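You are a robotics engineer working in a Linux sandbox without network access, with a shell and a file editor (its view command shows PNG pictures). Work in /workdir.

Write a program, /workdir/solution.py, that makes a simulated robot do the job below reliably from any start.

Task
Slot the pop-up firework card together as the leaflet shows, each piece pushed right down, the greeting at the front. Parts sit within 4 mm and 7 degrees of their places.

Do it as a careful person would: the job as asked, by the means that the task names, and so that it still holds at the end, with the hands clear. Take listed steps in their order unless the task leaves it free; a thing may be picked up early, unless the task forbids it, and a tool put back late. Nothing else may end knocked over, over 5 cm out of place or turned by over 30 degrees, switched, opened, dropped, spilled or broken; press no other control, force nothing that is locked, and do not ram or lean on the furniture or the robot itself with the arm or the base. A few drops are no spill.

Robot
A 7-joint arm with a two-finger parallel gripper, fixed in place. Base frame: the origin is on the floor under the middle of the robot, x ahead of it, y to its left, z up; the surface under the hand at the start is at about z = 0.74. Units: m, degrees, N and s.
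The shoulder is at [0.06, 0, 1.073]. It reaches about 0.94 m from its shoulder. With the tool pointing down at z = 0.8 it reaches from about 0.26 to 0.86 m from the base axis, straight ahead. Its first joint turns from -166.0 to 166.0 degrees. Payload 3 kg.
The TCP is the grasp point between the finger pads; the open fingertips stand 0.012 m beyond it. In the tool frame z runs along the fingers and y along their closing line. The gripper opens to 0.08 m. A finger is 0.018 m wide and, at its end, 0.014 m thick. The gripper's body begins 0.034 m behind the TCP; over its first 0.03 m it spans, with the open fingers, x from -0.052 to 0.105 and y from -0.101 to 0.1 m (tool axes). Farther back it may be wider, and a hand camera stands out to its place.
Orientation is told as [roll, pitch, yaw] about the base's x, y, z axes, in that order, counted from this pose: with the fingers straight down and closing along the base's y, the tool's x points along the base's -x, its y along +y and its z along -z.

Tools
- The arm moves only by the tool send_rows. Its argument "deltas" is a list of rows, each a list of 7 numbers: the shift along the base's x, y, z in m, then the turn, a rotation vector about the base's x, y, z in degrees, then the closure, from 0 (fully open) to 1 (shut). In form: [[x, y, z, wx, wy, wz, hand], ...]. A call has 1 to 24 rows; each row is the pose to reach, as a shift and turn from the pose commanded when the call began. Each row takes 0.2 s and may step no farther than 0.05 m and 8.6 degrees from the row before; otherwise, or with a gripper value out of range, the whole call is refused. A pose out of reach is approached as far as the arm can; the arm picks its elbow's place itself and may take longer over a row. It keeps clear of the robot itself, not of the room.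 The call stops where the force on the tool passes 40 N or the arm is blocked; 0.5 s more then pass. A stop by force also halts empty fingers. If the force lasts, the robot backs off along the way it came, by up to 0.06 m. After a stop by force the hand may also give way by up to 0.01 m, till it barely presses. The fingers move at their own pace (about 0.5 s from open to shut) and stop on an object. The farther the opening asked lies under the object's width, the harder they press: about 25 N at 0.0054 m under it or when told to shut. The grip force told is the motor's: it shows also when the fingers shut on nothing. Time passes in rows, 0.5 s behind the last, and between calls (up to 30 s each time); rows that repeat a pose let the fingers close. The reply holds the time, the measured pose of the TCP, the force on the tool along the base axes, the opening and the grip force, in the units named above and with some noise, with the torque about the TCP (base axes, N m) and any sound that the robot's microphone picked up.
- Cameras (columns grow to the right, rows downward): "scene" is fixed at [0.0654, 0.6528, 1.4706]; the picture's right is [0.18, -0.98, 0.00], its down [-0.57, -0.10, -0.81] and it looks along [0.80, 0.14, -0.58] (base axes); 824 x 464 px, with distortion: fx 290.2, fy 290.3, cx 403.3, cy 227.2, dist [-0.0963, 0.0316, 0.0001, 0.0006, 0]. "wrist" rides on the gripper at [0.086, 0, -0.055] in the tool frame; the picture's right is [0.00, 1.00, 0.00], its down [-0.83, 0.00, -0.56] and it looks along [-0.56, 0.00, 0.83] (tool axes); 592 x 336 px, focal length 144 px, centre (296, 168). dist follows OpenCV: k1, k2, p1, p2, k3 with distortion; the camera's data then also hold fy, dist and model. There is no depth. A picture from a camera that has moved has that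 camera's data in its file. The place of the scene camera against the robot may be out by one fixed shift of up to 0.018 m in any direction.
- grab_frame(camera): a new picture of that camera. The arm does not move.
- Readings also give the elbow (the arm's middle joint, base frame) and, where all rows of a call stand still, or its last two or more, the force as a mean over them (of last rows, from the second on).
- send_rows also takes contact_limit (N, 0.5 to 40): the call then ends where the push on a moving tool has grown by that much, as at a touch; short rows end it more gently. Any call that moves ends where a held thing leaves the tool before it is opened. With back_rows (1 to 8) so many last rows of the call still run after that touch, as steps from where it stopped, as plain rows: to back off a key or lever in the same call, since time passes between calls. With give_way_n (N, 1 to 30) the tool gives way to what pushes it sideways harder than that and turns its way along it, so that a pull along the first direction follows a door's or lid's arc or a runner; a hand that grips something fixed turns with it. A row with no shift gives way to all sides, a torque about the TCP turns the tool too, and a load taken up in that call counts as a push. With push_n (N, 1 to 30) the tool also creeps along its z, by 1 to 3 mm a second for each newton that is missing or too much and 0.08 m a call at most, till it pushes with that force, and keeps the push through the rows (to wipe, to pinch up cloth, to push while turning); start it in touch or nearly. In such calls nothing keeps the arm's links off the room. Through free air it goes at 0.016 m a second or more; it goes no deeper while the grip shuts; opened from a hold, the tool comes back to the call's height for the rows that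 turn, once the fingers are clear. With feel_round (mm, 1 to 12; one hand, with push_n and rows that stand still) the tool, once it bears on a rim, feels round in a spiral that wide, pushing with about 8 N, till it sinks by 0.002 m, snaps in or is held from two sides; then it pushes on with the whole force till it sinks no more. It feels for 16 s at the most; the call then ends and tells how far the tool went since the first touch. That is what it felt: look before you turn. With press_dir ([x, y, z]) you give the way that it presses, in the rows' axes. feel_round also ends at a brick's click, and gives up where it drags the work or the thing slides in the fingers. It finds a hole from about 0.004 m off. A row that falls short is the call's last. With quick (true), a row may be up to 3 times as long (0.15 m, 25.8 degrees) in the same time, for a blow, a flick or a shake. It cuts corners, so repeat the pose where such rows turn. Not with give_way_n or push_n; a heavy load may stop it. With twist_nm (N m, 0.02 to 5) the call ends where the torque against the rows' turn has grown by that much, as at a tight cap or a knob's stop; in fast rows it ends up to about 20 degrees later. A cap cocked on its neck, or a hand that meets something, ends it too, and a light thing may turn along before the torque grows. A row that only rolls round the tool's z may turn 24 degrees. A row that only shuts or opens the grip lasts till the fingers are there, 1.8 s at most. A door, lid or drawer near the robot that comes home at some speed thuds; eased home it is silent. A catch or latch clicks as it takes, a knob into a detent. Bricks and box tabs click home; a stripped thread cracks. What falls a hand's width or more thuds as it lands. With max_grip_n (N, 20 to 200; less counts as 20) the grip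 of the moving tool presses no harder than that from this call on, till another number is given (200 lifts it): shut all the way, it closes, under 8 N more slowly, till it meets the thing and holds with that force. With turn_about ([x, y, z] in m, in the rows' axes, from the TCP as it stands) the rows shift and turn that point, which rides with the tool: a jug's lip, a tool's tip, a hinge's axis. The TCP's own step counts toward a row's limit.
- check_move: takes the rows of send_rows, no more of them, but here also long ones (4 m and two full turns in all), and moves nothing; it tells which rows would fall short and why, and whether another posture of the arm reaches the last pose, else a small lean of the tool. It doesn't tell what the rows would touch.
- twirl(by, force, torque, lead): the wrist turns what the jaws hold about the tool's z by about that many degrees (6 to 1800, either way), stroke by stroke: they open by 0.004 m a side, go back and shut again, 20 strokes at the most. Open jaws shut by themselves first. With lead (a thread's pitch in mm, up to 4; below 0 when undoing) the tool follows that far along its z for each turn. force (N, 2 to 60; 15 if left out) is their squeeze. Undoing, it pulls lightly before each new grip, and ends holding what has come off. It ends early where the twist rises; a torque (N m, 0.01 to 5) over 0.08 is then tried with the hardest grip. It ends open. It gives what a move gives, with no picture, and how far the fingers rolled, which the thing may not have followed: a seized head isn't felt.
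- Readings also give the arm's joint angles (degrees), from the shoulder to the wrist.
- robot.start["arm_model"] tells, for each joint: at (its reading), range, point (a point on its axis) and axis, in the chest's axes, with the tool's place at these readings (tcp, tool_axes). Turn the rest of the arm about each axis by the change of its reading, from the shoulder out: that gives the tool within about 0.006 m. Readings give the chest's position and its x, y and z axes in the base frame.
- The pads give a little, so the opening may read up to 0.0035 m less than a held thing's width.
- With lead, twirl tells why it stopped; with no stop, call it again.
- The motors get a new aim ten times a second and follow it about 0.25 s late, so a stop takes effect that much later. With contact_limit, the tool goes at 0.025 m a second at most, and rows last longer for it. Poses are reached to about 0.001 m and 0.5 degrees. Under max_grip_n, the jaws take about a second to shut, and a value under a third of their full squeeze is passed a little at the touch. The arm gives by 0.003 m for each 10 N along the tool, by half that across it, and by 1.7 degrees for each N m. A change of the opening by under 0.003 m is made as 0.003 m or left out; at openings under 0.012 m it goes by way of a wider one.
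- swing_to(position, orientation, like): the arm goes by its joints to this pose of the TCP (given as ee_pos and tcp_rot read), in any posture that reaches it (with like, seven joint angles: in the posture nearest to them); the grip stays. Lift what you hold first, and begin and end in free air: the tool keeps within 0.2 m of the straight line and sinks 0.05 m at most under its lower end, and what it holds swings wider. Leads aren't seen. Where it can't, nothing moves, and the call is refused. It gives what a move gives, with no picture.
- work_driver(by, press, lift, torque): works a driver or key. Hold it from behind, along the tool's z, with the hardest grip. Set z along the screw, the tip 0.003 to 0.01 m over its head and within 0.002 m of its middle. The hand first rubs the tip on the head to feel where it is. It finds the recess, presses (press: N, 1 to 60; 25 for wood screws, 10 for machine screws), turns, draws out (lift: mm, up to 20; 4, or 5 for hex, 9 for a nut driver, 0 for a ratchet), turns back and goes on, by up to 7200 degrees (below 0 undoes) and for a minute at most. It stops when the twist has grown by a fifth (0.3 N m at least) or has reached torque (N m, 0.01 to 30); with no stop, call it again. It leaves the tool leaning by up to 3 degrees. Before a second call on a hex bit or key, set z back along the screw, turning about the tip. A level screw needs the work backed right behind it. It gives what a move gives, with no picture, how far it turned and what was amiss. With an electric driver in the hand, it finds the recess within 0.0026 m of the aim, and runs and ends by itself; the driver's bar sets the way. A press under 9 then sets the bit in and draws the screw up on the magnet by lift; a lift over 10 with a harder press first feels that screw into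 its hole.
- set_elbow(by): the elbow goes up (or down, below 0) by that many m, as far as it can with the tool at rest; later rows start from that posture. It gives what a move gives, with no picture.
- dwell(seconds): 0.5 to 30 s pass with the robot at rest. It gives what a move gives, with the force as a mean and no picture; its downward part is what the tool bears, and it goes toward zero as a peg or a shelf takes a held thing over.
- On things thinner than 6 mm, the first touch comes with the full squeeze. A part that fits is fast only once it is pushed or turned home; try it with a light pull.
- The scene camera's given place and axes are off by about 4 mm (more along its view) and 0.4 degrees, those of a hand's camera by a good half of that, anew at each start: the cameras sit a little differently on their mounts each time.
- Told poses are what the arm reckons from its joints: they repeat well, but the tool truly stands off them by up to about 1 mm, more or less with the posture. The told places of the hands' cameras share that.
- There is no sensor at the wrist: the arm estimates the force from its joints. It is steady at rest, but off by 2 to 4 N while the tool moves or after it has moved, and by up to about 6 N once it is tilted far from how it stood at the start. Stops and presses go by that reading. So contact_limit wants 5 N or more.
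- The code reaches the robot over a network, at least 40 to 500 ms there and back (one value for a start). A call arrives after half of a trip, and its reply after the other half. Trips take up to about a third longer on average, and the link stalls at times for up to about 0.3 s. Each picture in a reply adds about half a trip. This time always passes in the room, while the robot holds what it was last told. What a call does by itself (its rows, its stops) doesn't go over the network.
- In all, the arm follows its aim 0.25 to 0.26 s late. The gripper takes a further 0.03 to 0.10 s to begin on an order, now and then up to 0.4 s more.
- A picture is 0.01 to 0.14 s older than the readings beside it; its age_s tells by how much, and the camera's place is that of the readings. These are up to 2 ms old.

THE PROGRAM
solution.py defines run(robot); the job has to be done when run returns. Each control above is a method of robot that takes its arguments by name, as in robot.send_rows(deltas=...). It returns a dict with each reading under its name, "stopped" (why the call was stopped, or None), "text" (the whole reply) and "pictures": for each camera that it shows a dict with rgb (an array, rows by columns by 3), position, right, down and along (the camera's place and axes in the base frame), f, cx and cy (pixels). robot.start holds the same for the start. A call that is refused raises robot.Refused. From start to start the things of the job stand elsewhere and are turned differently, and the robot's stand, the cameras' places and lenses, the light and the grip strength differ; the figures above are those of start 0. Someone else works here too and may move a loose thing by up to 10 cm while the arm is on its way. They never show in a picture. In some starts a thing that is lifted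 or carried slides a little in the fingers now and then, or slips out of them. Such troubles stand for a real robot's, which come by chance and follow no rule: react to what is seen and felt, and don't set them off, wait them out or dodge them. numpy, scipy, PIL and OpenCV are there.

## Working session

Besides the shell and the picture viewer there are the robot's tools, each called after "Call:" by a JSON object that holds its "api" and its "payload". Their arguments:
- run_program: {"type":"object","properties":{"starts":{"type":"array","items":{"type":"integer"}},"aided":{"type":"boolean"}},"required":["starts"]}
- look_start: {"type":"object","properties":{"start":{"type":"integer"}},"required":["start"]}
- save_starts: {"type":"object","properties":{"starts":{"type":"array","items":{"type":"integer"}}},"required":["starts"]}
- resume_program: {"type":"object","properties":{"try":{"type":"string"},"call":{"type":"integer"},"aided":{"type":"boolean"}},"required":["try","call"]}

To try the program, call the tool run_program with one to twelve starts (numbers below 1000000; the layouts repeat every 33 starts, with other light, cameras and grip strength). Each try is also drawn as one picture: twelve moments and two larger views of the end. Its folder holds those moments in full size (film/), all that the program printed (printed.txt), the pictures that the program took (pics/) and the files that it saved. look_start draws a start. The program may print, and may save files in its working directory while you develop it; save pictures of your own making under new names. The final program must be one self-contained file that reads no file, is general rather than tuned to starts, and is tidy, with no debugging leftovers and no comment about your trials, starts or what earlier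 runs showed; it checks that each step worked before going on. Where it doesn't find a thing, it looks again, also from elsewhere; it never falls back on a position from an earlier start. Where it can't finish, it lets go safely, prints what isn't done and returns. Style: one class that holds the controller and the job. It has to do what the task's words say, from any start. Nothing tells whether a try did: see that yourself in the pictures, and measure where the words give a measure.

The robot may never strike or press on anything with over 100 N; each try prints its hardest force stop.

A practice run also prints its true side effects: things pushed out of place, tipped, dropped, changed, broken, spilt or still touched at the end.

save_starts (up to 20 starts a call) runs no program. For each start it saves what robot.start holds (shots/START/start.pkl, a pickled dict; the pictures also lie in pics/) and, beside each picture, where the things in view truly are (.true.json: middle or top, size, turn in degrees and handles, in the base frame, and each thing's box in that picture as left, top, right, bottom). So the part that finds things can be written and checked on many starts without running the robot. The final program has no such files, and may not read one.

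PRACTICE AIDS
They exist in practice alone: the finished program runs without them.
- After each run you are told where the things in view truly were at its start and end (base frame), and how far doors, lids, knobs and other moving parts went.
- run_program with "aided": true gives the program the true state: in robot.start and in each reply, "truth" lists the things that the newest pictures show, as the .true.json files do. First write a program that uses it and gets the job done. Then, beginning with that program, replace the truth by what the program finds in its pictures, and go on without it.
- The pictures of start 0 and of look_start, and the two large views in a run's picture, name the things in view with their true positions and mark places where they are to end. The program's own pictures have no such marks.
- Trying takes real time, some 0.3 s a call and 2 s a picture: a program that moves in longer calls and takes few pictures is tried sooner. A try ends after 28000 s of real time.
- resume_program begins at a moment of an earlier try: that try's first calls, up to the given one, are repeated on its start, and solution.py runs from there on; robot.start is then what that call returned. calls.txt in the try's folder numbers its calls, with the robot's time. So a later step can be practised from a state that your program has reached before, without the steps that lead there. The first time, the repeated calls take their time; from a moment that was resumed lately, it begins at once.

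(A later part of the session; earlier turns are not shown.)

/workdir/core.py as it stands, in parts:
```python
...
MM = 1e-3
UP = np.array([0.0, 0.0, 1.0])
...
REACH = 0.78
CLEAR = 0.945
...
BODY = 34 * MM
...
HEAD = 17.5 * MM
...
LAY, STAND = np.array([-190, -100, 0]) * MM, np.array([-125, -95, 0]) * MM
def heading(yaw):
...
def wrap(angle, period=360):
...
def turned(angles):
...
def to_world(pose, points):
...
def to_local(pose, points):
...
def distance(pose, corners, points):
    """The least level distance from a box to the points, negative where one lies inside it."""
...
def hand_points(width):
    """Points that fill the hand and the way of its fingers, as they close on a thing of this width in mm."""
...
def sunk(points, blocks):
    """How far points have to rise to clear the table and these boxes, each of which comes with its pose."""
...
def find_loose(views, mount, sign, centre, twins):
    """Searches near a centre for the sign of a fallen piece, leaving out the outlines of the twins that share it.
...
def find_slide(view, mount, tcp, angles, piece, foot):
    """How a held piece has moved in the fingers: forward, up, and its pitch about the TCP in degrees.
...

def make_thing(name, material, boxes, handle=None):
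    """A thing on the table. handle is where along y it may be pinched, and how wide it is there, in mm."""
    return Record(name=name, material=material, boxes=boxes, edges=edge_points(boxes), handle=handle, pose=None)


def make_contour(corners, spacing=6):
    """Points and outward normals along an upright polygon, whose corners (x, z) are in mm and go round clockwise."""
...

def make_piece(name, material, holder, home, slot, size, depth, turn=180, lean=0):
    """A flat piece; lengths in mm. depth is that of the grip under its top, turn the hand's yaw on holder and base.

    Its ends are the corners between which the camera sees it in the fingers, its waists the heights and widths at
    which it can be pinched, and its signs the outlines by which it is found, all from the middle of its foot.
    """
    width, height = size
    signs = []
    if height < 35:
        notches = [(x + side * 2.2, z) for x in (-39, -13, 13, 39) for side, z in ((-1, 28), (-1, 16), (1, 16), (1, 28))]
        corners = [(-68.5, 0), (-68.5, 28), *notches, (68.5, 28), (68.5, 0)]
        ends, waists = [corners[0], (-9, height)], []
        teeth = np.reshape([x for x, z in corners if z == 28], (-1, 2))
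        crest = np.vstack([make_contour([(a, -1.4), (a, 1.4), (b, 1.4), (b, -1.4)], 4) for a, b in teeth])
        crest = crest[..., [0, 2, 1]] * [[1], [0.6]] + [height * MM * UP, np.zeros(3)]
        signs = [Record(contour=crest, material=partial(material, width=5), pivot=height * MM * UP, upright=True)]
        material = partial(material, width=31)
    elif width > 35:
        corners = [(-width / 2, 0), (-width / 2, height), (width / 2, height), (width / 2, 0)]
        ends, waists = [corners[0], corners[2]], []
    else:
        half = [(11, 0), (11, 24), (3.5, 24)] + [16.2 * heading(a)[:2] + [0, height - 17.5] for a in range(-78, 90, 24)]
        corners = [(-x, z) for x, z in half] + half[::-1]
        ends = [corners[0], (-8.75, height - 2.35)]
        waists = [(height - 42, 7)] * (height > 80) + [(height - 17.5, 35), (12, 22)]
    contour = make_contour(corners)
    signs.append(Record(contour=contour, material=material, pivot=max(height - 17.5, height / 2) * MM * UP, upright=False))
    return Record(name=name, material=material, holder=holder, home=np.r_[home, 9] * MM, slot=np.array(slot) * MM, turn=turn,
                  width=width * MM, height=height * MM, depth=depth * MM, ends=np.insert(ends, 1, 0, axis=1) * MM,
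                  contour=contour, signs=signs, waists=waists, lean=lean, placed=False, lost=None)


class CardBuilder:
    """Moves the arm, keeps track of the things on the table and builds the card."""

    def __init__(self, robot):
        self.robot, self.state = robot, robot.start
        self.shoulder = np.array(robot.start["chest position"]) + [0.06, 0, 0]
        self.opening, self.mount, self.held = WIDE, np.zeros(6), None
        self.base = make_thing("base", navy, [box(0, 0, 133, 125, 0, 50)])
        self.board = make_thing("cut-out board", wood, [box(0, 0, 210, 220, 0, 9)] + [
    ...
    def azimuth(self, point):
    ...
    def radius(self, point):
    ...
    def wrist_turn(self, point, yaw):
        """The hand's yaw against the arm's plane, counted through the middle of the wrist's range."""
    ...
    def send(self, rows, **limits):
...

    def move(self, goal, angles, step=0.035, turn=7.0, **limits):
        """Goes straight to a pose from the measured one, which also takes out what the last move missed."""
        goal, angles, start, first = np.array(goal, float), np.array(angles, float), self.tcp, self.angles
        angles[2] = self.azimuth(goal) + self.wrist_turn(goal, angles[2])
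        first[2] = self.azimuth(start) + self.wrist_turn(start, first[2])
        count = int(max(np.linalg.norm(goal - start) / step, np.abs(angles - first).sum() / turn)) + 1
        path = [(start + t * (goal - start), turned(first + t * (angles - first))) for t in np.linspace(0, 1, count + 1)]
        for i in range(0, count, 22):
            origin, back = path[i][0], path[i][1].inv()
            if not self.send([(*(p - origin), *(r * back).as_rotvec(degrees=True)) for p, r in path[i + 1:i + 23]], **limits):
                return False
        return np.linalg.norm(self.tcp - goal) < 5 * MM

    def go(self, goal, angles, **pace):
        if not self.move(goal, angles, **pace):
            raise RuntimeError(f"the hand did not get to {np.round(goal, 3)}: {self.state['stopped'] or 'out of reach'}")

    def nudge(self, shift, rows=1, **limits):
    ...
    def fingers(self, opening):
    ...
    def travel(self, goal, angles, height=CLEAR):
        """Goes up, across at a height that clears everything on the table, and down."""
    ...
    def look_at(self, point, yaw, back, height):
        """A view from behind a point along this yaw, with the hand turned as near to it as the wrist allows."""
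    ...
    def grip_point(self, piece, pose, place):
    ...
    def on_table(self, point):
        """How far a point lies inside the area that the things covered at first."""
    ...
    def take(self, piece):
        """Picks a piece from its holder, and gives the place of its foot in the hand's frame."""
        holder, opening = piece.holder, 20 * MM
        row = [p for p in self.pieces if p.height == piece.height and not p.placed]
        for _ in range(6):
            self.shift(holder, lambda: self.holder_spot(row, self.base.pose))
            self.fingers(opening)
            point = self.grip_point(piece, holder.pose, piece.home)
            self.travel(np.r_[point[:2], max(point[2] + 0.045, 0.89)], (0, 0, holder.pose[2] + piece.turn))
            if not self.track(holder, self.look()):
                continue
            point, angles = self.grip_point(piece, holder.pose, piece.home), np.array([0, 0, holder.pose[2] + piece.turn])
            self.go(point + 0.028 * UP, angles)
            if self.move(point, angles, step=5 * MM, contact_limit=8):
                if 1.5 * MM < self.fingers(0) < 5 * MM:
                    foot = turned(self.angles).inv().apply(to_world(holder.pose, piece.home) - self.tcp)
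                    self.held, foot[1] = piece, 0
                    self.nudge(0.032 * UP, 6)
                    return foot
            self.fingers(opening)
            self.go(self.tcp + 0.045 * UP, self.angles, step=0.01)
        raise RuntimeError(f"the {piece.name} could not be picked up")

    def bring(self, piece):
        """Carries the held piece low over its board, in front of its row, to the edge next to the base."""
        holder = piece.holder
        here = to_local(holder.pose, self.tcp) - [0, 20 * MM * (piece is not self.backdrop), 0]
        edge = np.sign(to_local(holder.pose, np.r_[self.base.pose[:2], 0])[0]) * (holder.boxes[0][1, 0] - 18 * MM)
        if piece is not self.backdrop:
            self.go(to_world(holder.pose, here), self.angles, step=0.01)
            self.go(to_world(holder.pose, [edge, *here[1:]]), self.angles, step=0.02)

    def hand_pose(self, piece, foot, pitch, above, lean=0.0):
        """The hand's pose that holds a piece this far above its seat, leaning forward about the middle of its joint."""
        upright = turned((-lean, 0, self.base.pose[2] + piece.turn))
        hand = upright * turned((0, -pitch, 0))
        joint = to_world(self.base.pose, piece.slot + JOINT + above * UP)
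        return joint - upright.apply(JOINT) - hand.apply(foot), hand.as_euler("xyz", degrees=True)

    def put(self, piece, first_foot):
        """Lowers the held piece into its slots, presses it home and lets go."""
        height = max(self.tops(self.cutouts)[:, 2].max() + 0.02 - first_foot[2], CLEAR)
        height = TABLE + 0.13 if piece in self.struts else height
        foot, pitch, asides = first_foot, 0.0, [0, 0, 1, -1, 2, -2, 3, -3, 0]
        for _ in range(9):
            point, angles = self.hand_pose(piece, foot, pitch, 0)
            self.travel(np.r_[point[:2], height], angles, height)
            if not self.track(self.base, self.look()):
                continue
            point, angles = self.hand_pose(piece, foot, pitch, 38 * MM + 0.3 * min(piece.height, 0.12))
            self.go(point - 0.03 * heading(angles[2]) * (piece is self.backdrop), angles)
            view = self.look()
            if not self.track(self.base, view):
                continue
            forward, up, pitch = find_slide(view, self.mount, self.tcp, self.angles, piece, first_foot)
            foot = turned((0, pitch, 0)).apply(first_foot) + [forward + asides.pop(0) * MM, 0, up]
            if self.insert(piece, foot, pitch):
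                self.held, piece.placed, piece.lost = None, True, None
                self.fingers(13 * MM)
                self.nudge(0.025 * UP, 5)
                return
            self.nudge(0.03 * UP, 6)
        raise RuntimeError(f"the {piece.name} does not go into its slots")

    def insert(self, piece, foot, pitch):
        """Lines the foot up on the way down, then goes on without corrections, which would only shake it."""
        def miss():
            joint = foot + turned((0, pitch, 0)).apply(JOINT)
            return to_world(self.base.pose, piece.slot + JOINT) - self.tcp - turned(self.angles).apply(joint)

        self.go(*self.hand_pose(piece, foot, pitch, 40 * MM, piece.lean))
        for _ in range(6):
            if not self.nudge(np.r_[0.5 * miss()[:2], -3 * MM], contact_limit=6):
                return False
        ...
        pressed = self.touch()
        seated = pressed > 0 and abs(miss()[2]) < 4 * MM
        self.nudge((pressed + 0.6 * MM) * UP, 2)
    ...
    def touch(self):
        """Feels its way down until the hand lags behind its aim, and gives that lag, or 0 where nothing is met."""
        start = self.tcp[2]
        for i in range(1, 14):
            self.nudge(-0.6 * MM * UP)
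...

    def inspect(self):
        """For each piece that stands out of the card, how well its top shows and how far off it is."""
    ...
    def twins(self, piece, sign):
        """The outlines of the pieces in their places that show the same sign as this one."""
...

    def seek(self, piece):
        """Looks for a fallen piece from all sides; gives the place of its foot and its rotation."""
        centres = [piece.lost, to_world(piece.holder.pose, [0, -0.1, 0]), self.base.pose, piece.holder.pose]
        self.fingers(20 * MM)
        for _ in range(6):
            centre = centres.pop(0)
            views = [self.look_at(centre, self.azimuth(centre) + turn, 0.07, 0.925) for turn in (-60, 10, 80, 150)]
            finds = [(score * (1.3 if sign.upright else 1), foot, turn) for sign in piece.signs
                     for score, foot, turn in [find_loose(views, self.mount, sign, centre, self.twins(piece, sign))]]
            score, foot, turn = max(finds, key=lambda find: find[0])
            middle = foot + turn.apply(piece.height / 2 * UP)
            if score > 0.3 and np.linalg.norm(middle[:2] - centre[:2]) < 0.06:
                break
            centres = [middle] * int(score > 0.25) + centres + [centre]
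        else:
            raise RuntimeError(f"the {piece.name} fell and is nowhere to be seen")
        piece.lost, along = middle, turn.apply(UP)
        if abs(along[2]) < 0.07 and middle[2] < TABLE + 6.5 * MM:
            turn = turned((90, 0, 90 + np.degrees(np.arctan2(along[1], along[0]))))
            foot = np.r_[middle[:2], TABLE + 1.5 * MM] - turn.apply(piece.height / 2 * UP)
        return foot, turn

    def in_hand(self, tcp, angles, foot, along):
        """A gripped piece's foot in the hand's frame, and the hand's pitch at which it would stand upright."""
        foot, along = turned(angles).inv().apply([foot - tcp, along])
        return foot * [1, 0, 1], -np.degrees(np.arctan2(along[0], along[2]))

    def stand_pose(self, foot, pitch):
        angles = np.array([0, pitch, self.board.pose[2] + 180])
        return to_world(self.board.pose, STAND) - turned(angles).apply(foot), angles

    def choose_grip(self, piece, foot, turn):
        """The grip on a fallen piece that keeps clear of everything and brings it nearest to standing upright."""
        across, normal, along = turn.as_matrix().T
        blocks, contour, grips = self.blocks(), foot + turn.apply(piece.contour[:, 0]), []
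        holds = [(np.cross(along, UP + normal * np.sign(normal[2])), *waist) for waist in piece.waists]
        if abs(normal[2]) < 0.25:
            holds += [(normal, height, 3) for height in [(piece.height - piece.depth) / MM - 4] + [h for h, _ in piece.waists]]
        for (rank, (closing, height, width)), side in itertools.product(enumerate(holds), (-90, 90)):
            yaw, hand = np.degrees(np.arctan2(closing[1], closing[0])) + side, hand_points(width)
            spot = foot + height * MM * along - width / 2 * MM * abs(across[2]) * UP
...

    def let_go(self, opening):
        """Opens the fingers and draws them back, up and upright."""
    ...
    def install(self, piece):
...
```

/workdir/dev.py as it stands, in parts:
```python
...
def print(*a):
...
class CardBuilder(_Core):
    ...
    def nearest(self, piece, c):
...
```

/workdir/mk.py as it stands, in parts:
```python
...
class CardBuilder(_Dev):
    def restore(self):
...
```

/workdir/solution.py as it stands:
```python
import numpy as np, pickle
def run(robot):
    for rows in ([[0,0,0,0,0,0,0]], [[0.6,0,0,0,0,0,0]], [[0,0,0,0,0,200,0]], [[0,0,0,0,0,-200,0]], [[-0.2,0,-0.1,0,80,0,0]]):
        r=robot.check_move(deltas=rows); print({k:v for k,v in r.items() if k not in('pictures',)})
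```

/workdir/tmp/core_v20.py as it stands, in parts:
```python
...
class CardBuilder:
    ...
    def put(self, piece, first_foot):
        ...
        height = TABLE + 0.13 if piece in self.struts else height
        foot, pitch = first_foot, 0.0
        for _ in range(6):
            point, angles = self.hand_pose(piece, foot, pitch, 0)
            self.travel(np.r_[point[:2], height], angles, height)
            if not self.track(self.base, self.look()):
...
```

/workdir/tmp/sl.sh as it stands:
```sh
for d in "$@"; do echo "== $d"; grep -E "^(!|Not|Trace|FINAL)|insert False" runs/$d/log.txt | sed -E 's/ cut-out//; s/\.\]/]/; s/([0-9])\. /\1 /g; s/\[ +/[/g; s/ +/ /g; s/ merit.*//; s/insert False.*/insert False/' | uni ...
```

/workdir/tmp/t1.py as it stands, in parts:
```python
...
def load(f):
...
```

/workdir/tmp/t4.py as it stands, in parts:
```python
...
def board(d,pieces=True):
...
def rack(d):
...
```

View /workdir/tmp/m.png

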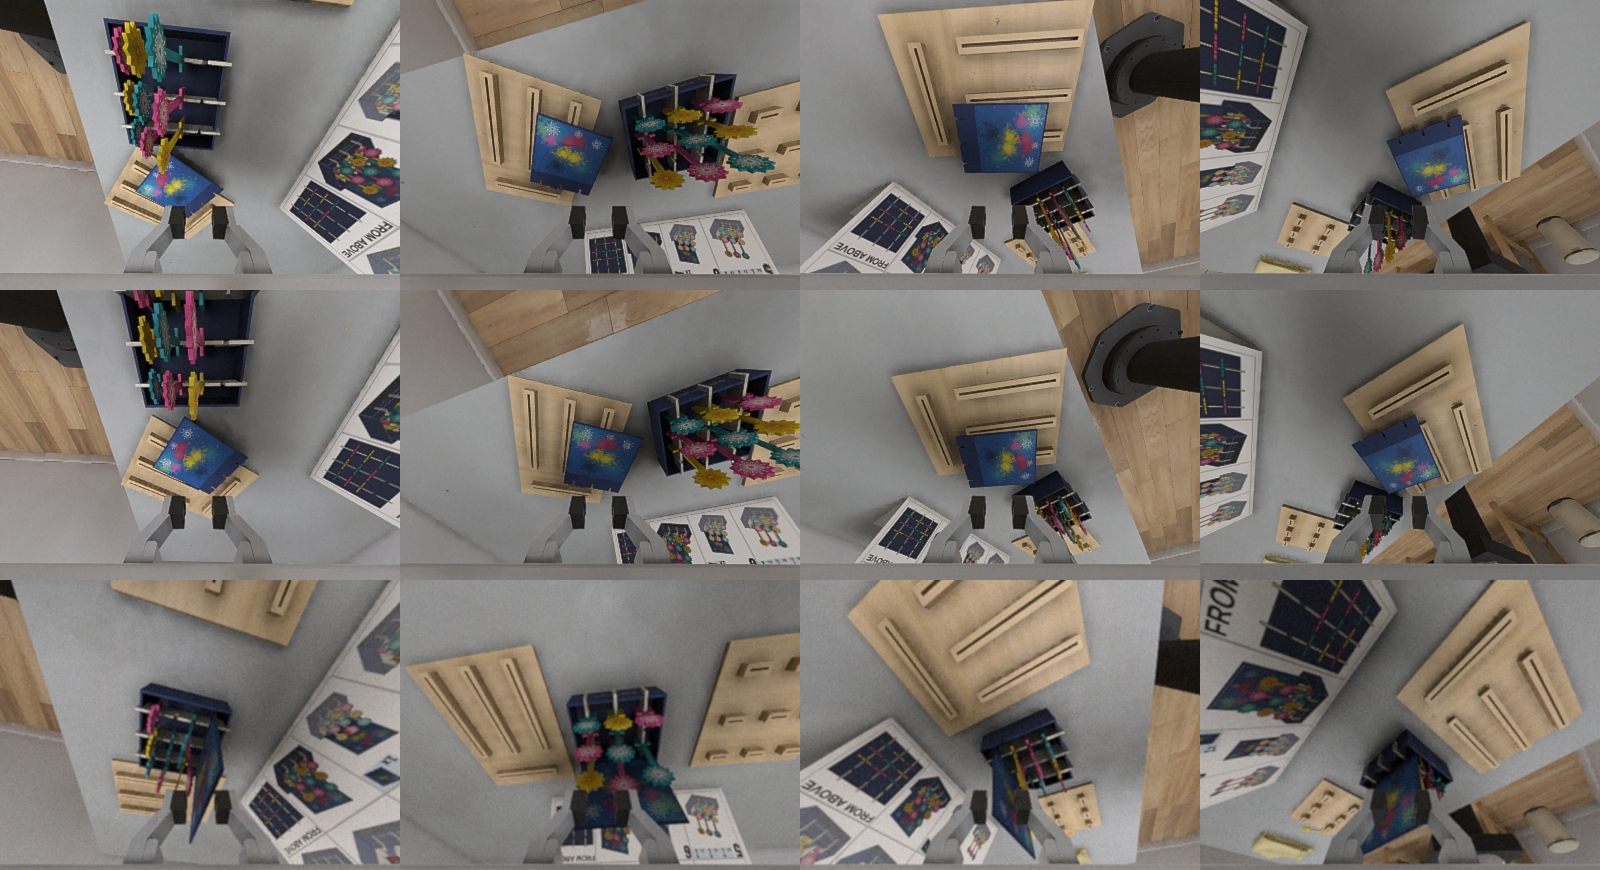

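```bash
cd /workdir; cp core.py tmp/core_v21.py; python3 - <<'E'
s=open('core.py').read()
def rep(a,b):
    global s
    assert s.count(a)==1,(a,s.count(a))
    s=s.replace(a,b)
def between(a,b,new):
    global s
    i=s.index(a); j=s.index(b,i); s=s[:i]+new+s[j:]

between('def make_piece(','class CardBuilder','''def make_piece(name, material, holder, home, slot, size, depth, turn=180, lean=0):
    """A flat piece; lengths in mm. depth is that of the grip under its top, turn the hand's yaw on holder and base.

    From the middle of its foot are told: its ends, the corners between which the camera sees it in the fingers;
    its holds (x, z, the axis along which the fingers close, width); and its signs, the outlines by which it is found.
    """
    width, height = size
    holds, signs = [(0, height - depth - 4, 1, 3)], []
    if height < 35:
        notches = [(x + side * 2.2, z) for x in (-39, -13, 13, 39) for side, z in ((-1, 28), (-1, 16), (1, 16), (1, 28))]
        corners = [(-68.5, 0), (-68.5, 28), *notches, (68.5, 28), (68.5, 0)]
        ends = [corners[0], (-9, height)]
        holds += [(x, 14, 2, 28) for x in (0, -26, 26, -52, 52)]
        teeth = np.reshape([x for x, z in corners if z == 28], (-1, 2))
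        crest = np.vstack([make_contour([(a, -1.4), (a, 1.4), (b, 1.4), (b, -1.4)], 4) for a, b in teeth])
        crest = crest[..., [0, 2, 1]] * [[1], [0.6]] + [height * MM * UP, np.zeros(3)]
        signs = [Record(contour=crest, material=partial(material, width=5), pivot=height * MM * UP, upright=True)]
        material = partial(material, width=31)
    elif width > 35:
        corners = [(-width / 2, 0), (-width / 2, height), (width / 2, height), (width / 2, 0)]
        ends = [corners[0], corners[2]]
    else:
        half = [(11, 0), (11, 24), (3.5, 24)] + [16.2 * heading(a)[:2] + [0, height - 17.5] for a in range(-78, 90, 24)]
        corners = [(-x, z) for x, z in half] + half[::-1]
        ends = [corners[0], (-8.75, height - 2.35)]
        waists = [(height - 42, 7)] * (height > 80) + [(height - 17.5, 35), (12, 22)]
        holds += [(0, z, 0, across) for z, across in waists] + [(0, z, 1, 3) for z, _ in waists]
    contour = make_contour(corners)
    signs.append(Record(contour=contour, material=material, pivot=max(height - 17.5, height / 2) * MM * UP, upright=False))
    return Record(name=name, material=material, holder=holder, home=np.r_[home, 9] * MM, slot=np.array(slot) * MM, turn=turn,
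                  width=width * MM, height=height * MM, depth=depth * MM, ends=np.insert(ends, 1, 0, axis=1) * MM,
                  contour=contour, signs=signs, holds=holds, lean=lean, placed=False, lost=None)


''')

between('    def move(self, goal','    def go(self','''    def calls_to(self, goal, angles, step, turn):
        """The rows, call by call, of the straight way to a pose from the measured one."""
        goal, angles, start, first = np.array(goal, float), np.array(angles, float), self.tcp, self.angles
        angles[2] = self.azimuth(goal) + self.wrist_turn(goal, angles[2])
        first[2] = self.azimuth(start) + self.wrist_turn(start, first[2])
        count = int(max(np.linalg.norm(goal - start) / step, np.abs(angles - first).sum() / turn)) + 1
        path = [(start + t * (goal - start), turned(first + t * (angles - first))) for t in np.linspace(0, 1, count + 1)]
        return [[(*(p - path[i][0]), *(r * path[i][1].inv()).as_rotvec(degrees=True)) for p, r in path[i + 1:i + 23]]
                for i in range(0, count, 22)]

    def reaches(self, goal, angles):
        rows = [[*map(float, row), 0.5] for row in self.calls_to(goal, angles, 0.1, 25)[0]]
        return "would fall short" not in self.robot.check_move(deltas=rows)["text"]

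    def move(self, goal, angles, step=0.035, turn=7.0, **limits):
        done = all(self.send(rows, **limits) for rows in self.calls_to(goal, angles, step, turn))
        return done and np.linalg.norm(self.tcp - goal) < 5 * MM

''')
rep('''            point, angles = self.grip_point(piece, holder.pose, piece.home), np.array([0, 0, holder.pose[2] + piece.turn])
''','''            angles = np.array([0, 0, holder.pose[2] + piece.turn])
            point = self.grip_point(piece, holder.pose, piece.home) + MM * heading(angles[2]) * (holder is self.board)
''')
between('    def bring(self','    def hand_pose','''    def bring(self, piece):
        """Carries the held piece low over its board, a cut-out in front of its row, to the edge next to the base."""
        holder = piece.holder
        here = to_local(holder.pose, self.tcp)
        edge = np.sign(to_local(holder.pose, np.r_[self.base.pose[:2], 0])[0]) * (holder.boxes[0][1, 0] - 17 * MM)
        if holder is self.board:
            here[1] -= 20 * MM
            self.go(to_world(holder.pose, here), self.angles, step=0.01)
        if piece is not self.backdrop:
            self.go(to_world(holder.pose, [edge, *here[1:]]), self.angles, step=0.02)

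''')
rep('''        foot, pitch, asides = first_foot, 0.0, [0, 0, 1, -1, 2, -2, 3, -3, 0]
        for _ in range(9):
''','''        foot, pitch = first_foot, 0.0
        tries = [(1, 0), (1, 0), (0, 0), (1, 1), (1, -1), (0, 1), (0, -1), (1, 2), (1, -2), (1, 0)]
        for _ in range(len(tries)):
''')
rep('''            forward, up, pitch = find_slide(view, self.mount, self.tcp, self.angles, piece, first_foot)
            foot = turned((0, pitch, 0)).apply(first_foot) + [forward + asides.pop(0) * MM, 0, up]
''','''            trust, aside = tries.pop(0)
            forward, up, pitch = trust * find_slide(view, self.mount, self.tcp, self.angles, piece, first_foot)
            foot = turned((0, pitch, 0)).apply(first_foot) + [forward + aside * MM, 0, up]
''')
rep("seated = pressed > 0 and abs(miss()[2]) < 4 * MM","seated = pressed > 0 and miss()[2] > -4 * MM")
rep("for i in range(1, 14):","for i in range(1, 19):")

between('    def seek(self, piece):','    def let_go(','''    def seek(self, piece):
        """Looks for a fallen piece from all sides; gives the place of its foot and its rotation, or None."""
        centres = [piece.lost, to_world(piece.holder.pose, [0, -0.1, 0]), self.base.pose, piece.holder.pose]
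        height = 0.99 if piece is self.backdrop else 0.925
        self.fingers(20 * MM)
        for _ in range(6):
            centre = centres.pop(0)
            views = [self.look_at(centre, self.azimuth(centre) + turn, 0.07, height) for turn in (-60, 10, 80, 150)]
            finds = [(score * (1.3 if sign.upright else 1), foot, turn) for sign in piece.signs
                     for score, foot, turn in [find_loose(views, self.mount, sign, centre, self.twins(piece, sign))]]
            score, foot, turn = max(finds, key=lambda find: find[0])
            middle = foot + turn.apply(piece.height / 2 * UP)
            if score > 0.3 and np.linalg.norm(middle[:2] - centre[:2]) < 0.06:
                piece.lost = middle
                return self.settled(piece, foot, turn)
            centres = [middle] * int(score > 0.25) + centres + [centre]
        return None

    def settled(self, piece, foot, turn):
        """The pose of a piece that lies about level, set flat on what is under it."""
        along = turn.apply(UP)
        if abs(turn.apply([0, 1, 0])[2]) < 0.99 or abs(along[2]) > 0.07 + 0.1 * (piece.height < 0.03):
            return foot, turn
        flat = turned((90, 0, 90 + np.degrees(np.arctan2(along[1], along[0]))))
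        place = foot + piece.height / 2 * (along - flat.apply(UP))
        rise = sunk(place + flat.apply(piece.contour[:, 0]), self.blocks()) + 1.5 * MM
        return (place + rise * UP, flat) if abs(rise) < 5.5 * MM else (foot, turn)

    def grips(self, piece, foot, turn):
        """The grips on a fallen piece that keep clear of everything, first those that bring it nearest to upright."""
        blocks, found = self.blocks(), []
        for (rank, (x, z, axis, width)), side, most in itertools.product(enumerate(piece.holds), (1, -1), (0, 12, 25)):
            line, spot = side * turn.as_matrix()[:, axis], foot + turn.apply([x, 0, z]) * MM
            slope, yaw = np.degrees(np.arcsin(line[2])), np.degrees(np.arctan2(line[1], line[0])) - 90
            roll = np.clip(slope, -most, most)
            if abs(slope - roll) > (12 if axis == 2 else 32) or abs(slope) < most - 8 or not -95 < self.wrist_turn(spot, yaw) < 185:
                continue
            righted = Rotation.from_rotvec((axis == 1) * (roll - slope) * heading(yaw), degrees=True) * turn
            base, up = spot - righted.apply([x, 0, z]) * MM, righted.apply(UP)
            if axis == 2:
                base, up = base + piece.height / 2 * up, np.sign(righted.apply([0, 1, 0])[2]) * righted.apply([0, 1, 0])
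            spot = spot - width / 2 * MM * np.sin(np.radians(abs(slope - roll))) * UP
            hand, frame = hand_points(width), turned((roll, 0, yaw))
            level = np.clip(-in_hand(spot, frame, base, up)[1], -20, 40)
            for pitch, shift in itertools.product([level, *range(-20, 41, 10)], np.array([-2.5, 0, -6.5, 3, 6.5]) * MM):
                axes = frame * turned((0, pitch, 0))
                tcp = spot - axes.apply([shift, 0, -4 * MM])
                tcp += max(sunk(tcp + axes.apply(hand), blocks), 0) * UP
                local = axes.inv().apply(np.vstack([spot, foot + turn.apply(piece.contour[:, 0])]) - tcp)
                bite = min(local[0, 2] + 12 * MM, 6 * MM)
                if bite < -0.5 * MM or abs(local[0, 0]) > 7.5 * MM or local[:, 2].max() > BODY - 3 * MM:
                    continue
                held, upright = in_hand(tcp, axes, base, up)
                point, angles = self.stand_pose(held, upright)
                ready = axis == 1 and abs(upright) < 1 and held[2] < piece.depth - piece.height + 3 * MM
                stands = -22 < upright < 75 and sunk(point + turned(angles).apply(hand), blocks) < -3 * MM
                merit = (20 * ready + 10 * (stands and axis != 2) + bite / MM - 0.5 * rank - 0.02 * abs(pitch)
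                         - 0.05 * abs(slope - roll) - 100 * abs(shift + 2.5 * MM * ready))
                found.append(Record(merit=merit, tcp=tcp, angles=axes.as_euler("xyz", degrees=True), width=width * MM, axis=axis,
                                    base=base, up=up, ready=ready, stands=stands, side=side))
        return sorted(found, key=lambda grip: -grip.merit)

    def recover(self, piece):
        """Works a fallen piece step by step into a pose in which it can be taken upright by its faces.

        Gives the place of its foot in the hand's frame, or None where the hand can't get at it.
        """
        missed = 0
        for _ in range(14):
            pose = self.seek(piece)
            if pose is None:
                return None
            if self.raise_strut(piece, *pose):
                continue
            grips = self.grips(piece, *pose) if missed < 2 else []
            grip = next((grip for grip in grips[:120:4] if self.reaches(grip.tcp, grip.angles)), None)
            if grip is None:
                missed = 0
                if not self.drag(piece, *pose) and grips == []:
                    return None
                continue
            missed = 0 if self.pick(piece, grip) else missed + 1
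            if self.held:
                foot, pitch = in_hand(self.tcp, turned(self.angles), grip.base, grip.up)
                self.move(self.tcp + 0.03 * turned(self.angles).apply(UP) * grip.ready + 0.03 * UP * (not grip.ready), self.angles, step=5 * MM)
                if grip.ready:
                    return foot
                if grip.axis == 2:
                    self.lay_on_rail(piece, foot, pitch, -grip.side)
                else:
                    self.set_down(piece, foot, pitch, grip.stands)
            self.let_go(grip.width + 12 * MM)
        return None

    def pick(self, piece, grip):
        """Feels its way into a grip on a fallen piece and closes the fingers, gently where they meet its edges."""
        self.fingers(grip.width + 12 * MM)
        out = turned(grip.angles).apply(UP) if grip.axis == 1 and abs(grip.angles[0]) > 5 else UP
        self.travel(grip.tcp + 0.03 * out, grip.angles)
        self.move(grip.tcp + 6 * MM * out, grip.angles, step=5 * MM, contact_limit=6)
        self.move(grip.tcp - 2 * MM * out * (not grip.ready), grip.angles, step=1 * MM, contact_limit=6)
        self.opening = 0
        self.send([np.zeros(6)] * 6, max_grip_n=200 if grip.ready else 20)
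        if 1.5 * MM < self.state["finger_gap"] < grip.width + 3 * MM:
            self.held = piece
        return self.held is not None

    def feel_down(self, point, angles, height=CLEAR):
        """Goes to a point where the hand or what it holds should touch down, and ends just in touch."""
        self.travel(point + 0.03 * UP, angles, height)
        self.move(point + 6 * MM * UP, angles, step=5 * MM, contact_limit=6)
        self.move(point + 2.5 * MM * UP, angles, step=1 * MM, contact_limit=6)
        self.nudge(self.touch() * UP)

    def drag(self, piece, foot, turn):
        """Sets the shut fingertips on a lying piece that can't be gripped, and draws it to where there is more room."""
        blocks, hand, contour = self.blocks(), hand_points(0), foot + turn.apply(piece.contour[:, 0])
        spots = [foot + turn.apply([x, 0, z]) * MM for x, z, axis, width in piece.holds if axis != 1 and width > 20]
        normal = turn.apply([0, 1, 0])
        if not spots or abs(normal[2]) < 0.5 or distance(self.base.pose, self.base.boxes[0], piece.lost) < 0:
            return False
        shifts = []
        for way, length in itertools.product(range(0, 360, 10), np.arange(20, 121, 20) * MM):
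            shift = length * heading(way)
            if self.on_table(piece.lost + shift) > -20 * MM and self.radius(piece.lost + shift) < REACH - 0.03 and all(
                    sunk(contour + t * shift, blocks) < max(sunk(contour, blocks), 0) + 3 * MM for t in np.linspace(0, 1, 8)[1:]):
                rooms = [min(distance(pose, corners, spot + shift) - 70 * MM * (corners[1, 2] > 45 * MM) for pose, corners in blocks)
                         for spot in spots]
                shifts.append((min(max(rooms), 40 * MM) - 0.1 * length, shift))
        for _, shift in sorted(shifts, key=lambda option: -option[0])[:12]:
            for pitch, spot, yaw in itertools.product((0, 15, -15), spots, turn.as_euler("xyz", degrees=True)[2] + np.arange(0, 360, 45)):
                angles, tips = (0, pitch, yaw), turned((0, pitch, yaw)).apply(hand)
                tcp = spot + 1.5 * MM * UP - tips[tips[:, 2] < tips[:, 2].min() + 0.1 * MM].mean(0)
                if -90 < self.wrist_turn(spot, yaw) < 180 and self.reaches(tcp, angles) if all(
                        sunk(tcp + t * shift + tips, blocks) < 0 for t in np.linspace(0, 1, 6)) else False:
                    self.fingers(0)
                    self.feel_down(tcp, angles)
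                    self.nudge(shift, 20, push_n=6, press_dir=[0, 0, -1])
                    self.nudge(0.02 * UP, 4)
                    piece.lost = piece.lost + shift
                    self.let_go(20 * MM)
                    return True
        return False

    def stand_pose(self, foot, pitch):
        angles = np.array([0, pitch, self.board.pose[2] + 180])
        return to_world(self.board.pose, STAND) - turned(angles).apply(foot), angles

    def set_down(self, piece, foot, pitch, upright):
        """Takes the held piece to the free place beside the board and lowers it until it touches the table."""
        point, angles = self.stand_pose(foot, pitch)
        if not upright:
            angles = np.array([0, np.clip(wrap(pitch - 90, 180), -20, 40), self.board.pose[2] + 90 * np.sign(pitch)])
            contour = turned(angles).apply(foot + turned((0, -pitch, 0)).apply(piece.contour[:, 0]))
            point = to_world(self.board.pose, LAY) - contour[np.argmax(piece.contour[:, 0, 2])] + heading(self.board.pose[2] - 90) * HEAD
            point += sunk(point + np.vstack([contour - 1.5 * MM * UP, turned(angles).apply(hand_points(3))]), []) * UP
        self.feel_down(point, angles, 1.0)
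        piece.lost = self.tcp

    def lay_on_rail(self, piece, middle, pitch, side):
        """Lays a strut, held flat with its top to this side, with just that top on an empty rail; let go, it leans there."""
        angles = np.array([0, pitch, self.rack.pose[2] + 90])
        piece.lost = to_world(self.rack.pose, np.array([-60 - 15 * side, -40, 24.5]) * MM)
        point = piece.lost - turned(angles).apply(middle)
        self.feel_down(point + max(sunk(point + turned(angles).apply(hand_points(28)), self.blocks()), 0) * UP, angles)

    def raise_strut(self, piece, foot, turn):
        """Where a strut leans with its top on a rail, pushes its foot against that rail, which stands it up."""
        low, top = (to_local(self.rack.pose, foot + turn.apply(z * UP)) / MM for z in (0, piece.height))
        side, rail = np.sign(top[0] - low[0]), np.clip(60 * round(top[0] / 60), -60, 60)
        if piece.turn != 90 or top[2] - low[2] < 7 or abs(top[0] - low[0]) < 14 or abs(top[0] - rail) > 12 or abs(low[1] + 40) > 60:
            return False
        start = min(abs(low[0] - rail) + 14, 42)
        self.fingers(0)
        self.feel_down(to_world(self.rack.pose, np.array([rail - side * start, low[1], 21]) * MM), (0, 0, self.rack.pose[2] + 180))
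        self.nudge(0.6 * MM * UP)
        for length in (start - 19.5, -3):
            self.nudge(side * length * MM * heading(self.rack.pose[2]), 16, contact_limit=8)
        self.let_go(0)
        return True

''')
rep('''def make_thing(''','''def in_hand(tcp, axes, point, up):
    """Where a point of a gripped piece lies in the hand's frame, and the hand's pitch at which its up is upright."""
    point, up = axes.inv().apply([point - tcp, up])
    return point * [1, 0, 1], -np.degrees(np.arctan2(up[0], up[2]))


def make_thing(''')
open('core.py','w').write(s)
d=open('dev.py').read()
i=d.index("    def seek(self, piece):"); j=d.index("    def inspect(self):")
d=d[:i]+'''    def seek(self, piece):
        self.tag = 'seek ' + piece.name; r = super().seek(piece)
        if r is None: print('! seek v%d' % (self.n - 1), 'NOT FOUND', [(to_local(self.base.pose, t['centre']) * 1e3).round() for t in [self.nearest(piece, piece.lost)] if t]); return r
        foot, turn = r; c = foot + turn.apply(piece.height / 2 * UP); x, y, z = turn.as_matrix().T
        t = self.nearest(piece, c)
        print('! seek v%d c%d' % (self.n - 1, self.calls + self.n), '/'.join('%.2f' % x for x in LAST[-len(piece.signs):]), (to_local(self.base.pose, c) * 1e3).round(), 'yaw %d roll %d tilt %d' % (wrap(np.degrees(np.arctan2(x[1], x[0])) - self.base.pose[2], 180), np.degrees(np.arcsin(x[2])), np.degrees(np.arccos(z[2]))),
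              *(['err', ((c - t['centre']) * 1e3).round(), t['tilt']] if t else [])); return r
    def reaches(self, *a):
        self.calls += 1; return super().reaches(*a)
    def pick(self, piece, g):
        self.tag = 'grip'; r = super().pick(piece, g)
        print('!  grip w%d rp %d,%d%s%s' % (g.width * 1e3, *g.angles[:2], ' ready' * bool(g.ready), ' stands' * bool(g.stands)), 'ok' if r else 'MISSED %.1f' % (self.state['finger_gap'] * 1e3)); return r
    def drag(self, piece, *a):
        self.tag = 'drag'; c = piece.lost; r = super().drag(piece, *a); print('!  drag', r, ((to_local(self.base.pose, piece.lost) - to_local(self.base.pose, c)) * 1e3).round()); return r
    def raise_strut(self, *a):
        self.tag = 'raise'; r = super().raise_strut(*a)
        if r: print('!  raise')
        return r
'''+d[j:]
open('dev.py','w').write(d)
E
python3 -c "import core"; tail -1 runs/039_start19/calls.txt; cat > tmp/e12.py <<'E'
    def build(self):
        self.restore()
        for piece, c in zip(self.struts, ([0.655, 0.205, 0.741], [0.691, 0.163, 0.747], [0.614, 0.249, 0.754])): piece.lost = np.array(c)
        for piece in self.struts[:2]: self.install(piece); print('! placed', piece.placed)
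E
python3 mk.py 034_start19 0 tmp/e12.py
```

```text
158 230.6 s send_rows
state call 47
```

Call:
{"api": "resume_program", "payload": {"try": "039_start19", "call": 158, "aided": true}}

```text
start 19: the program ran to its end; ended at 1252 s after 642 calls; force stops 0; side effects: none; picture: runs/042_start19/film.png
truly, at the start (base frame, m): pop-up card base middle [0.565, 0.304, 0.765], turned -125.0 degrees; slotted card strut middle [0.738, 0.15, 0.763], turned 52.0 degrees; slotted card strut middle [0.785, 0.114, 0.763], turned 52.0 degrees; slotted card strut middle [0.832, 0.077, 0.763], turned 52.0 degrees; short firework cut-out middle [0.368, 0.47, 0.781], turned -45.0 degrees; short firework cut-out middle [0.415, 0.423, 0.781], turned -45.0 degrees; short firework cut-out middle [0.322, 0.517, 0.781], turned -45.0 degrees; medium firework cut-out middle [0.468, 0.476, 0.794], turned -45.0 degrees; medium firework cut-out middle [0.375, 0.57, 0.794], turned -45.0 degrees; medium firework cut-out middle [0.421, 0.523, 0.794], turned -45.0 degrees; tall firework cut-out middle [0.429, 0.624, 0.807], turned -45.0 degrees; tall firework cut-out middle [0.522, 0.53, 0.807], turned -45.0 degrees; tall firework cut-out middle [0.476, 0.577, 0.807], turned -45.0 degrees; night sky backdrop middle [0.86, 0.21, 0.818], turned -38.0 degrees
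truly, at the end (base frame, m): pop-up card base middle [0.565, 0.304, 0.765], turned -45.0 degrees; slotted card strut middle [0.614, 0.249, 0.754], turned 47.0 degrees; slotted card strut middle [0.725, 0.161, 0.764], turned 53.0 degrees; slotted card strut middle [0.747, 0.141, 0.75], turned 50.0 degrees; short firework cut-out middle [0.368, 0.47, 0.781], turned -45.0 degrees; short firework cut-out middle [0.415, 0.423, 0.781], turned -45.0 degrees; short firework cut-out middle [0.322, 0.517, 0.781], turned -45.0 degrees; medium firework cut-out middle [0.468, 0.476, 0.794], turned -45.0 degrees; medium firework cut-out middle [0.375, 0.57, 0.794], turned -45.0 degrees; medium firework cut-out middle [0.421, 0.523, 0.794], turned -45.0 degrees; tall firework cut-out middle [0.429, 0.624, 0.807], turned -45.0 degrees; tall firework cut-out middle [0.522, 0.53, 0.807], turned -45.0 degrees; tall firework cut-out middle [0.476, 0.577, 0.807], turned -45.0 degrees; night sky backdrop middle [0.854, 0.214, 0.818], turned -40.0 degrees; strut board middle [0.799, 0.15, 0.751], turned -40.0 degrees; pop-up card leaflet middle [0.847, 0.537, 0.873], turned -51.0 degrees
! seek v47 c330 0.25/0.49 [242.  17.  12.] yaw -86 roll 0 tilt 88 err [-1.  2.  2.] 90
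!  drag False [0. 0. 0.]
! placed False
! seek v51 c340 0.32/0.44 [243.  16.  13.] yaw -86 roll 0 tilt 92 err [-1.  1.  3.] 90
!  drag True [ 21. -77.   0.]
! seek v59 c386 0.24/0.49 [252.   7.  12.] yaw -84 roll 0 tilt 86 err [-2.  2.  2.] 90
!  drag True [ -7. -80.   0.]
! seek v63 c422 0.20/0.52 [254. -51.  13.] yaw -86 roll 0 tilt 92 err [-1.  1.  3.] 90
!  grip w28 rp 0,10 ok
! seek v67 c455 0.10/0.50 [214.  12.  24.] yaw -82 roll 0 tilt 90 err [-1.  2.  0.] 90
!  grip w28 rp 0,0 ok
! seek v71 c492 0.10/0.50 [214.  12.  24.] yaw -82 roll 0 tilt 90 err [-2.  2.  0.] 90
!  grip w28 rp 0,0 ok
! seek v75 c531 0.11/0.51 [214.  13.  24.] yaw -82 roll 0 tilt 90 err [-2.  1.  0.] 90
!  grip w28 rp 0,0 ok
! seek v79 c566 0.09/0.51 [214.  13.  24.] yaw -82 roll 0 tilt 89 err [-2.  2.  0.] 90
!  grip w28 rp 0,0 ok
! seek v83 c604 0.14/0.50 [215.  12.  24.] yaw -82 roll 0 tilt 89 err [-2.  1.  0.] 90
!  grip w28 rp 0,0 ok
! seek v87 c642 0.11/0.50 [214.  13.  24.] yaw -82 roll 0 tilt 89 err [-1.  1.  0.] 90
solution.py:1022: RuntimeWarning: invalid value encountered in arcsin
  slope, yaw = np.degrees(np.arcsin(line[2])), np.degrees(np.arctan2(line[1], line[0])) - 90
Traceback (most recent call last):
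  File "solution.py", line 1324, in run
    try: super().run()
         ~~~~~~~~~~~^^
  File "solution.py", line 1211, in run
    self.build()
    ~~~~~~~~~~^^
  File "solution.py", line 1340, in build
    for piece in self.struts[:2]: self.install(piece); print('! placed', piece.placed)
                                  ~~~~~~~~~~~~^^^^^^^
  File "solution.py", line 1183, in install
    foot = self.take(piece) if piece.lost is None else self.recover(piece)
                                                       ~~~~~~~~~~~~^^^^^^^
  File "solution.py", line 1063, in recover
    grips = self.grips(piece, *pose) if missed < 2 else []
            ~~~~~~~~~~^^^^^^^^^^^^^^
  File "solution.py", line 1026, in grips
    righted = Rotation.from_rotvec((axis == 1) * (roll - slope) * heading(yaw), degrees=True) * turn
              ~~~~~~~~~~~~~~~~~~~~~~~~~~~~~~~~~~~~~~~~~~~~~~~~~~~~~~~~~~~~~~~~~~~~~~~~~~~~~~~~^~~~~~
  File "scipy/spatial/transform/_rotation.pyx", line 2692, in scipy.spatial.transform._rotation.Rotation.__mul__
  File "scipy/spatial/transform/_rotation.pyx", line 870, in scipy.spatial.transform._rotation.Rotation.__init__
ValueError: Found zero norm quaternions in `quat`.
```

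```bash
cd /workdir; N=30 sh tmp/sl.sh 042_start19; grep -m3 "STOP" runs/042_start19/log.txt | cut -c1-170; python3 - <<'E'
import pickle,sys
sys.path.insert(0,'/workdir')
from core import *
s=pickle.load(open('runs/034_start19/state00.pk','rb')); print(s['poses'])
p=pickle.load(open('runs/042_start19/v066.pkl','rb')); print([(t['name'],t['centre'],t['yaw']) for t in p['truth'] if 'strut' in t['name']])
E
```

```text
== 042_start19
! seek v3 c10 0.12/0.52 [188 -10 10] yaw -83 roll 0 tilt 118 err [-2 2 3.] 114
! drag True [-23 -33 0]
! seek v7 c41 0.17/0.40 [171 -31 1] yaw -83 roll 0 tilt 89 err [-1 1 0.] 90
! grip w28 rp 0,0 ok
! seek v15 c87 0.16/0.40 [133 -6 1] yaw -85 roll 0 tilt 90 err [-2 1 0.] 90
! grip w28 rp 0,-19 ok
! seek v19 c120 0.16/0.51 [249 17 20] yaw -82 roll 0 tilt 71 err [1 1 2.] 58
! raise
! seek v23 c148 0.12/0.50 [245 17 21] yaw -83 roll 0 tilt 71 err [1 0 3.] 56
! raise
! seek v27 c176 0.13/0.51 [242 17 21] yaw -83 roll 0 tilt 69 err [0 1 2.] 54
! raise
! seek v31 c205 0.11/0.50 [242 17 21] yaw -83 roll 0 tilt 67 err [-0 1 2.] 53
! raise
! seek v35 c233 0.14/0.50 [242 17 21] yaw -83 roll 0 tilt 68 err [-0 0 2.] 53
! raise
! seek v39 c276 0.16/0.35 [229 16 24] yaw -84 roll 0 tilt 50 err [0 1 3.] 34
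! raise
! seek v43 c310 0.20/0.31 [232 16 30] yaw -85 roll 0 tilt 79 err [0 0 8.] 30
! grip w28 rp 10,0 ok
! slip at call 319 grip [489 -37 62]
! seek v47 c330 0.25/0.49 [242 17 12] yaw -86 roll 0 tilt 88 err [-1 2 2.] 90
! drag False [0 0 0]
! placed False
! seek v51 c340 0.32/0.44 [243 16 13] yaw -86 roll 0 tilt 92 err [-1 1 3.] 90
! drag True [21 -77 0]
! seek v59 c386 0.24/0.49 [252 7 12] yaw -84 roll 0 tilt 86 err [-2 2 2.] 90
! drag True [-7 -80 0]
! seek v63 c422 0.20/0.52 [254 -51 13] yaw -86 roll 0 tilt 92 err [-1 1 3.] 90
! grip w28 rp 0,10 ok
   STOP stopped in row 8: the force on the tool changed by as much as was aske [0.62  0.167 0.754] [-3.4, -1.1, 2.7]
   STOP stopped in row 6: the force on the tool changed by as much as was aske [0.769 0.126 0.775] [-3.3, -1.9, 2.4]
   STOP stopped in row 5: the force on the tool changed by as much as was aske [0.769 0.126 0.775] [-4.1, -1.1, 0.2]
[array([5.63076407e-01, 3.04770356e-01, 3.14911387e+02]), array([  0.41929714,   0.52305474, 314.95576925]), array([8.07927237e-01, 1.47209735e-01, 3.22226811e+02])]
[('slotted card strut', [0.614, 0.249, 0.754], 47.0), ('slotted card strut', [0.724, 0.16, 0.764], 52.0), ('slotted card strut', [0.75, 0.138, 0.75], 50.0), ('strut board', [0.802, 0.148, 0.751], -40.0)]
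```

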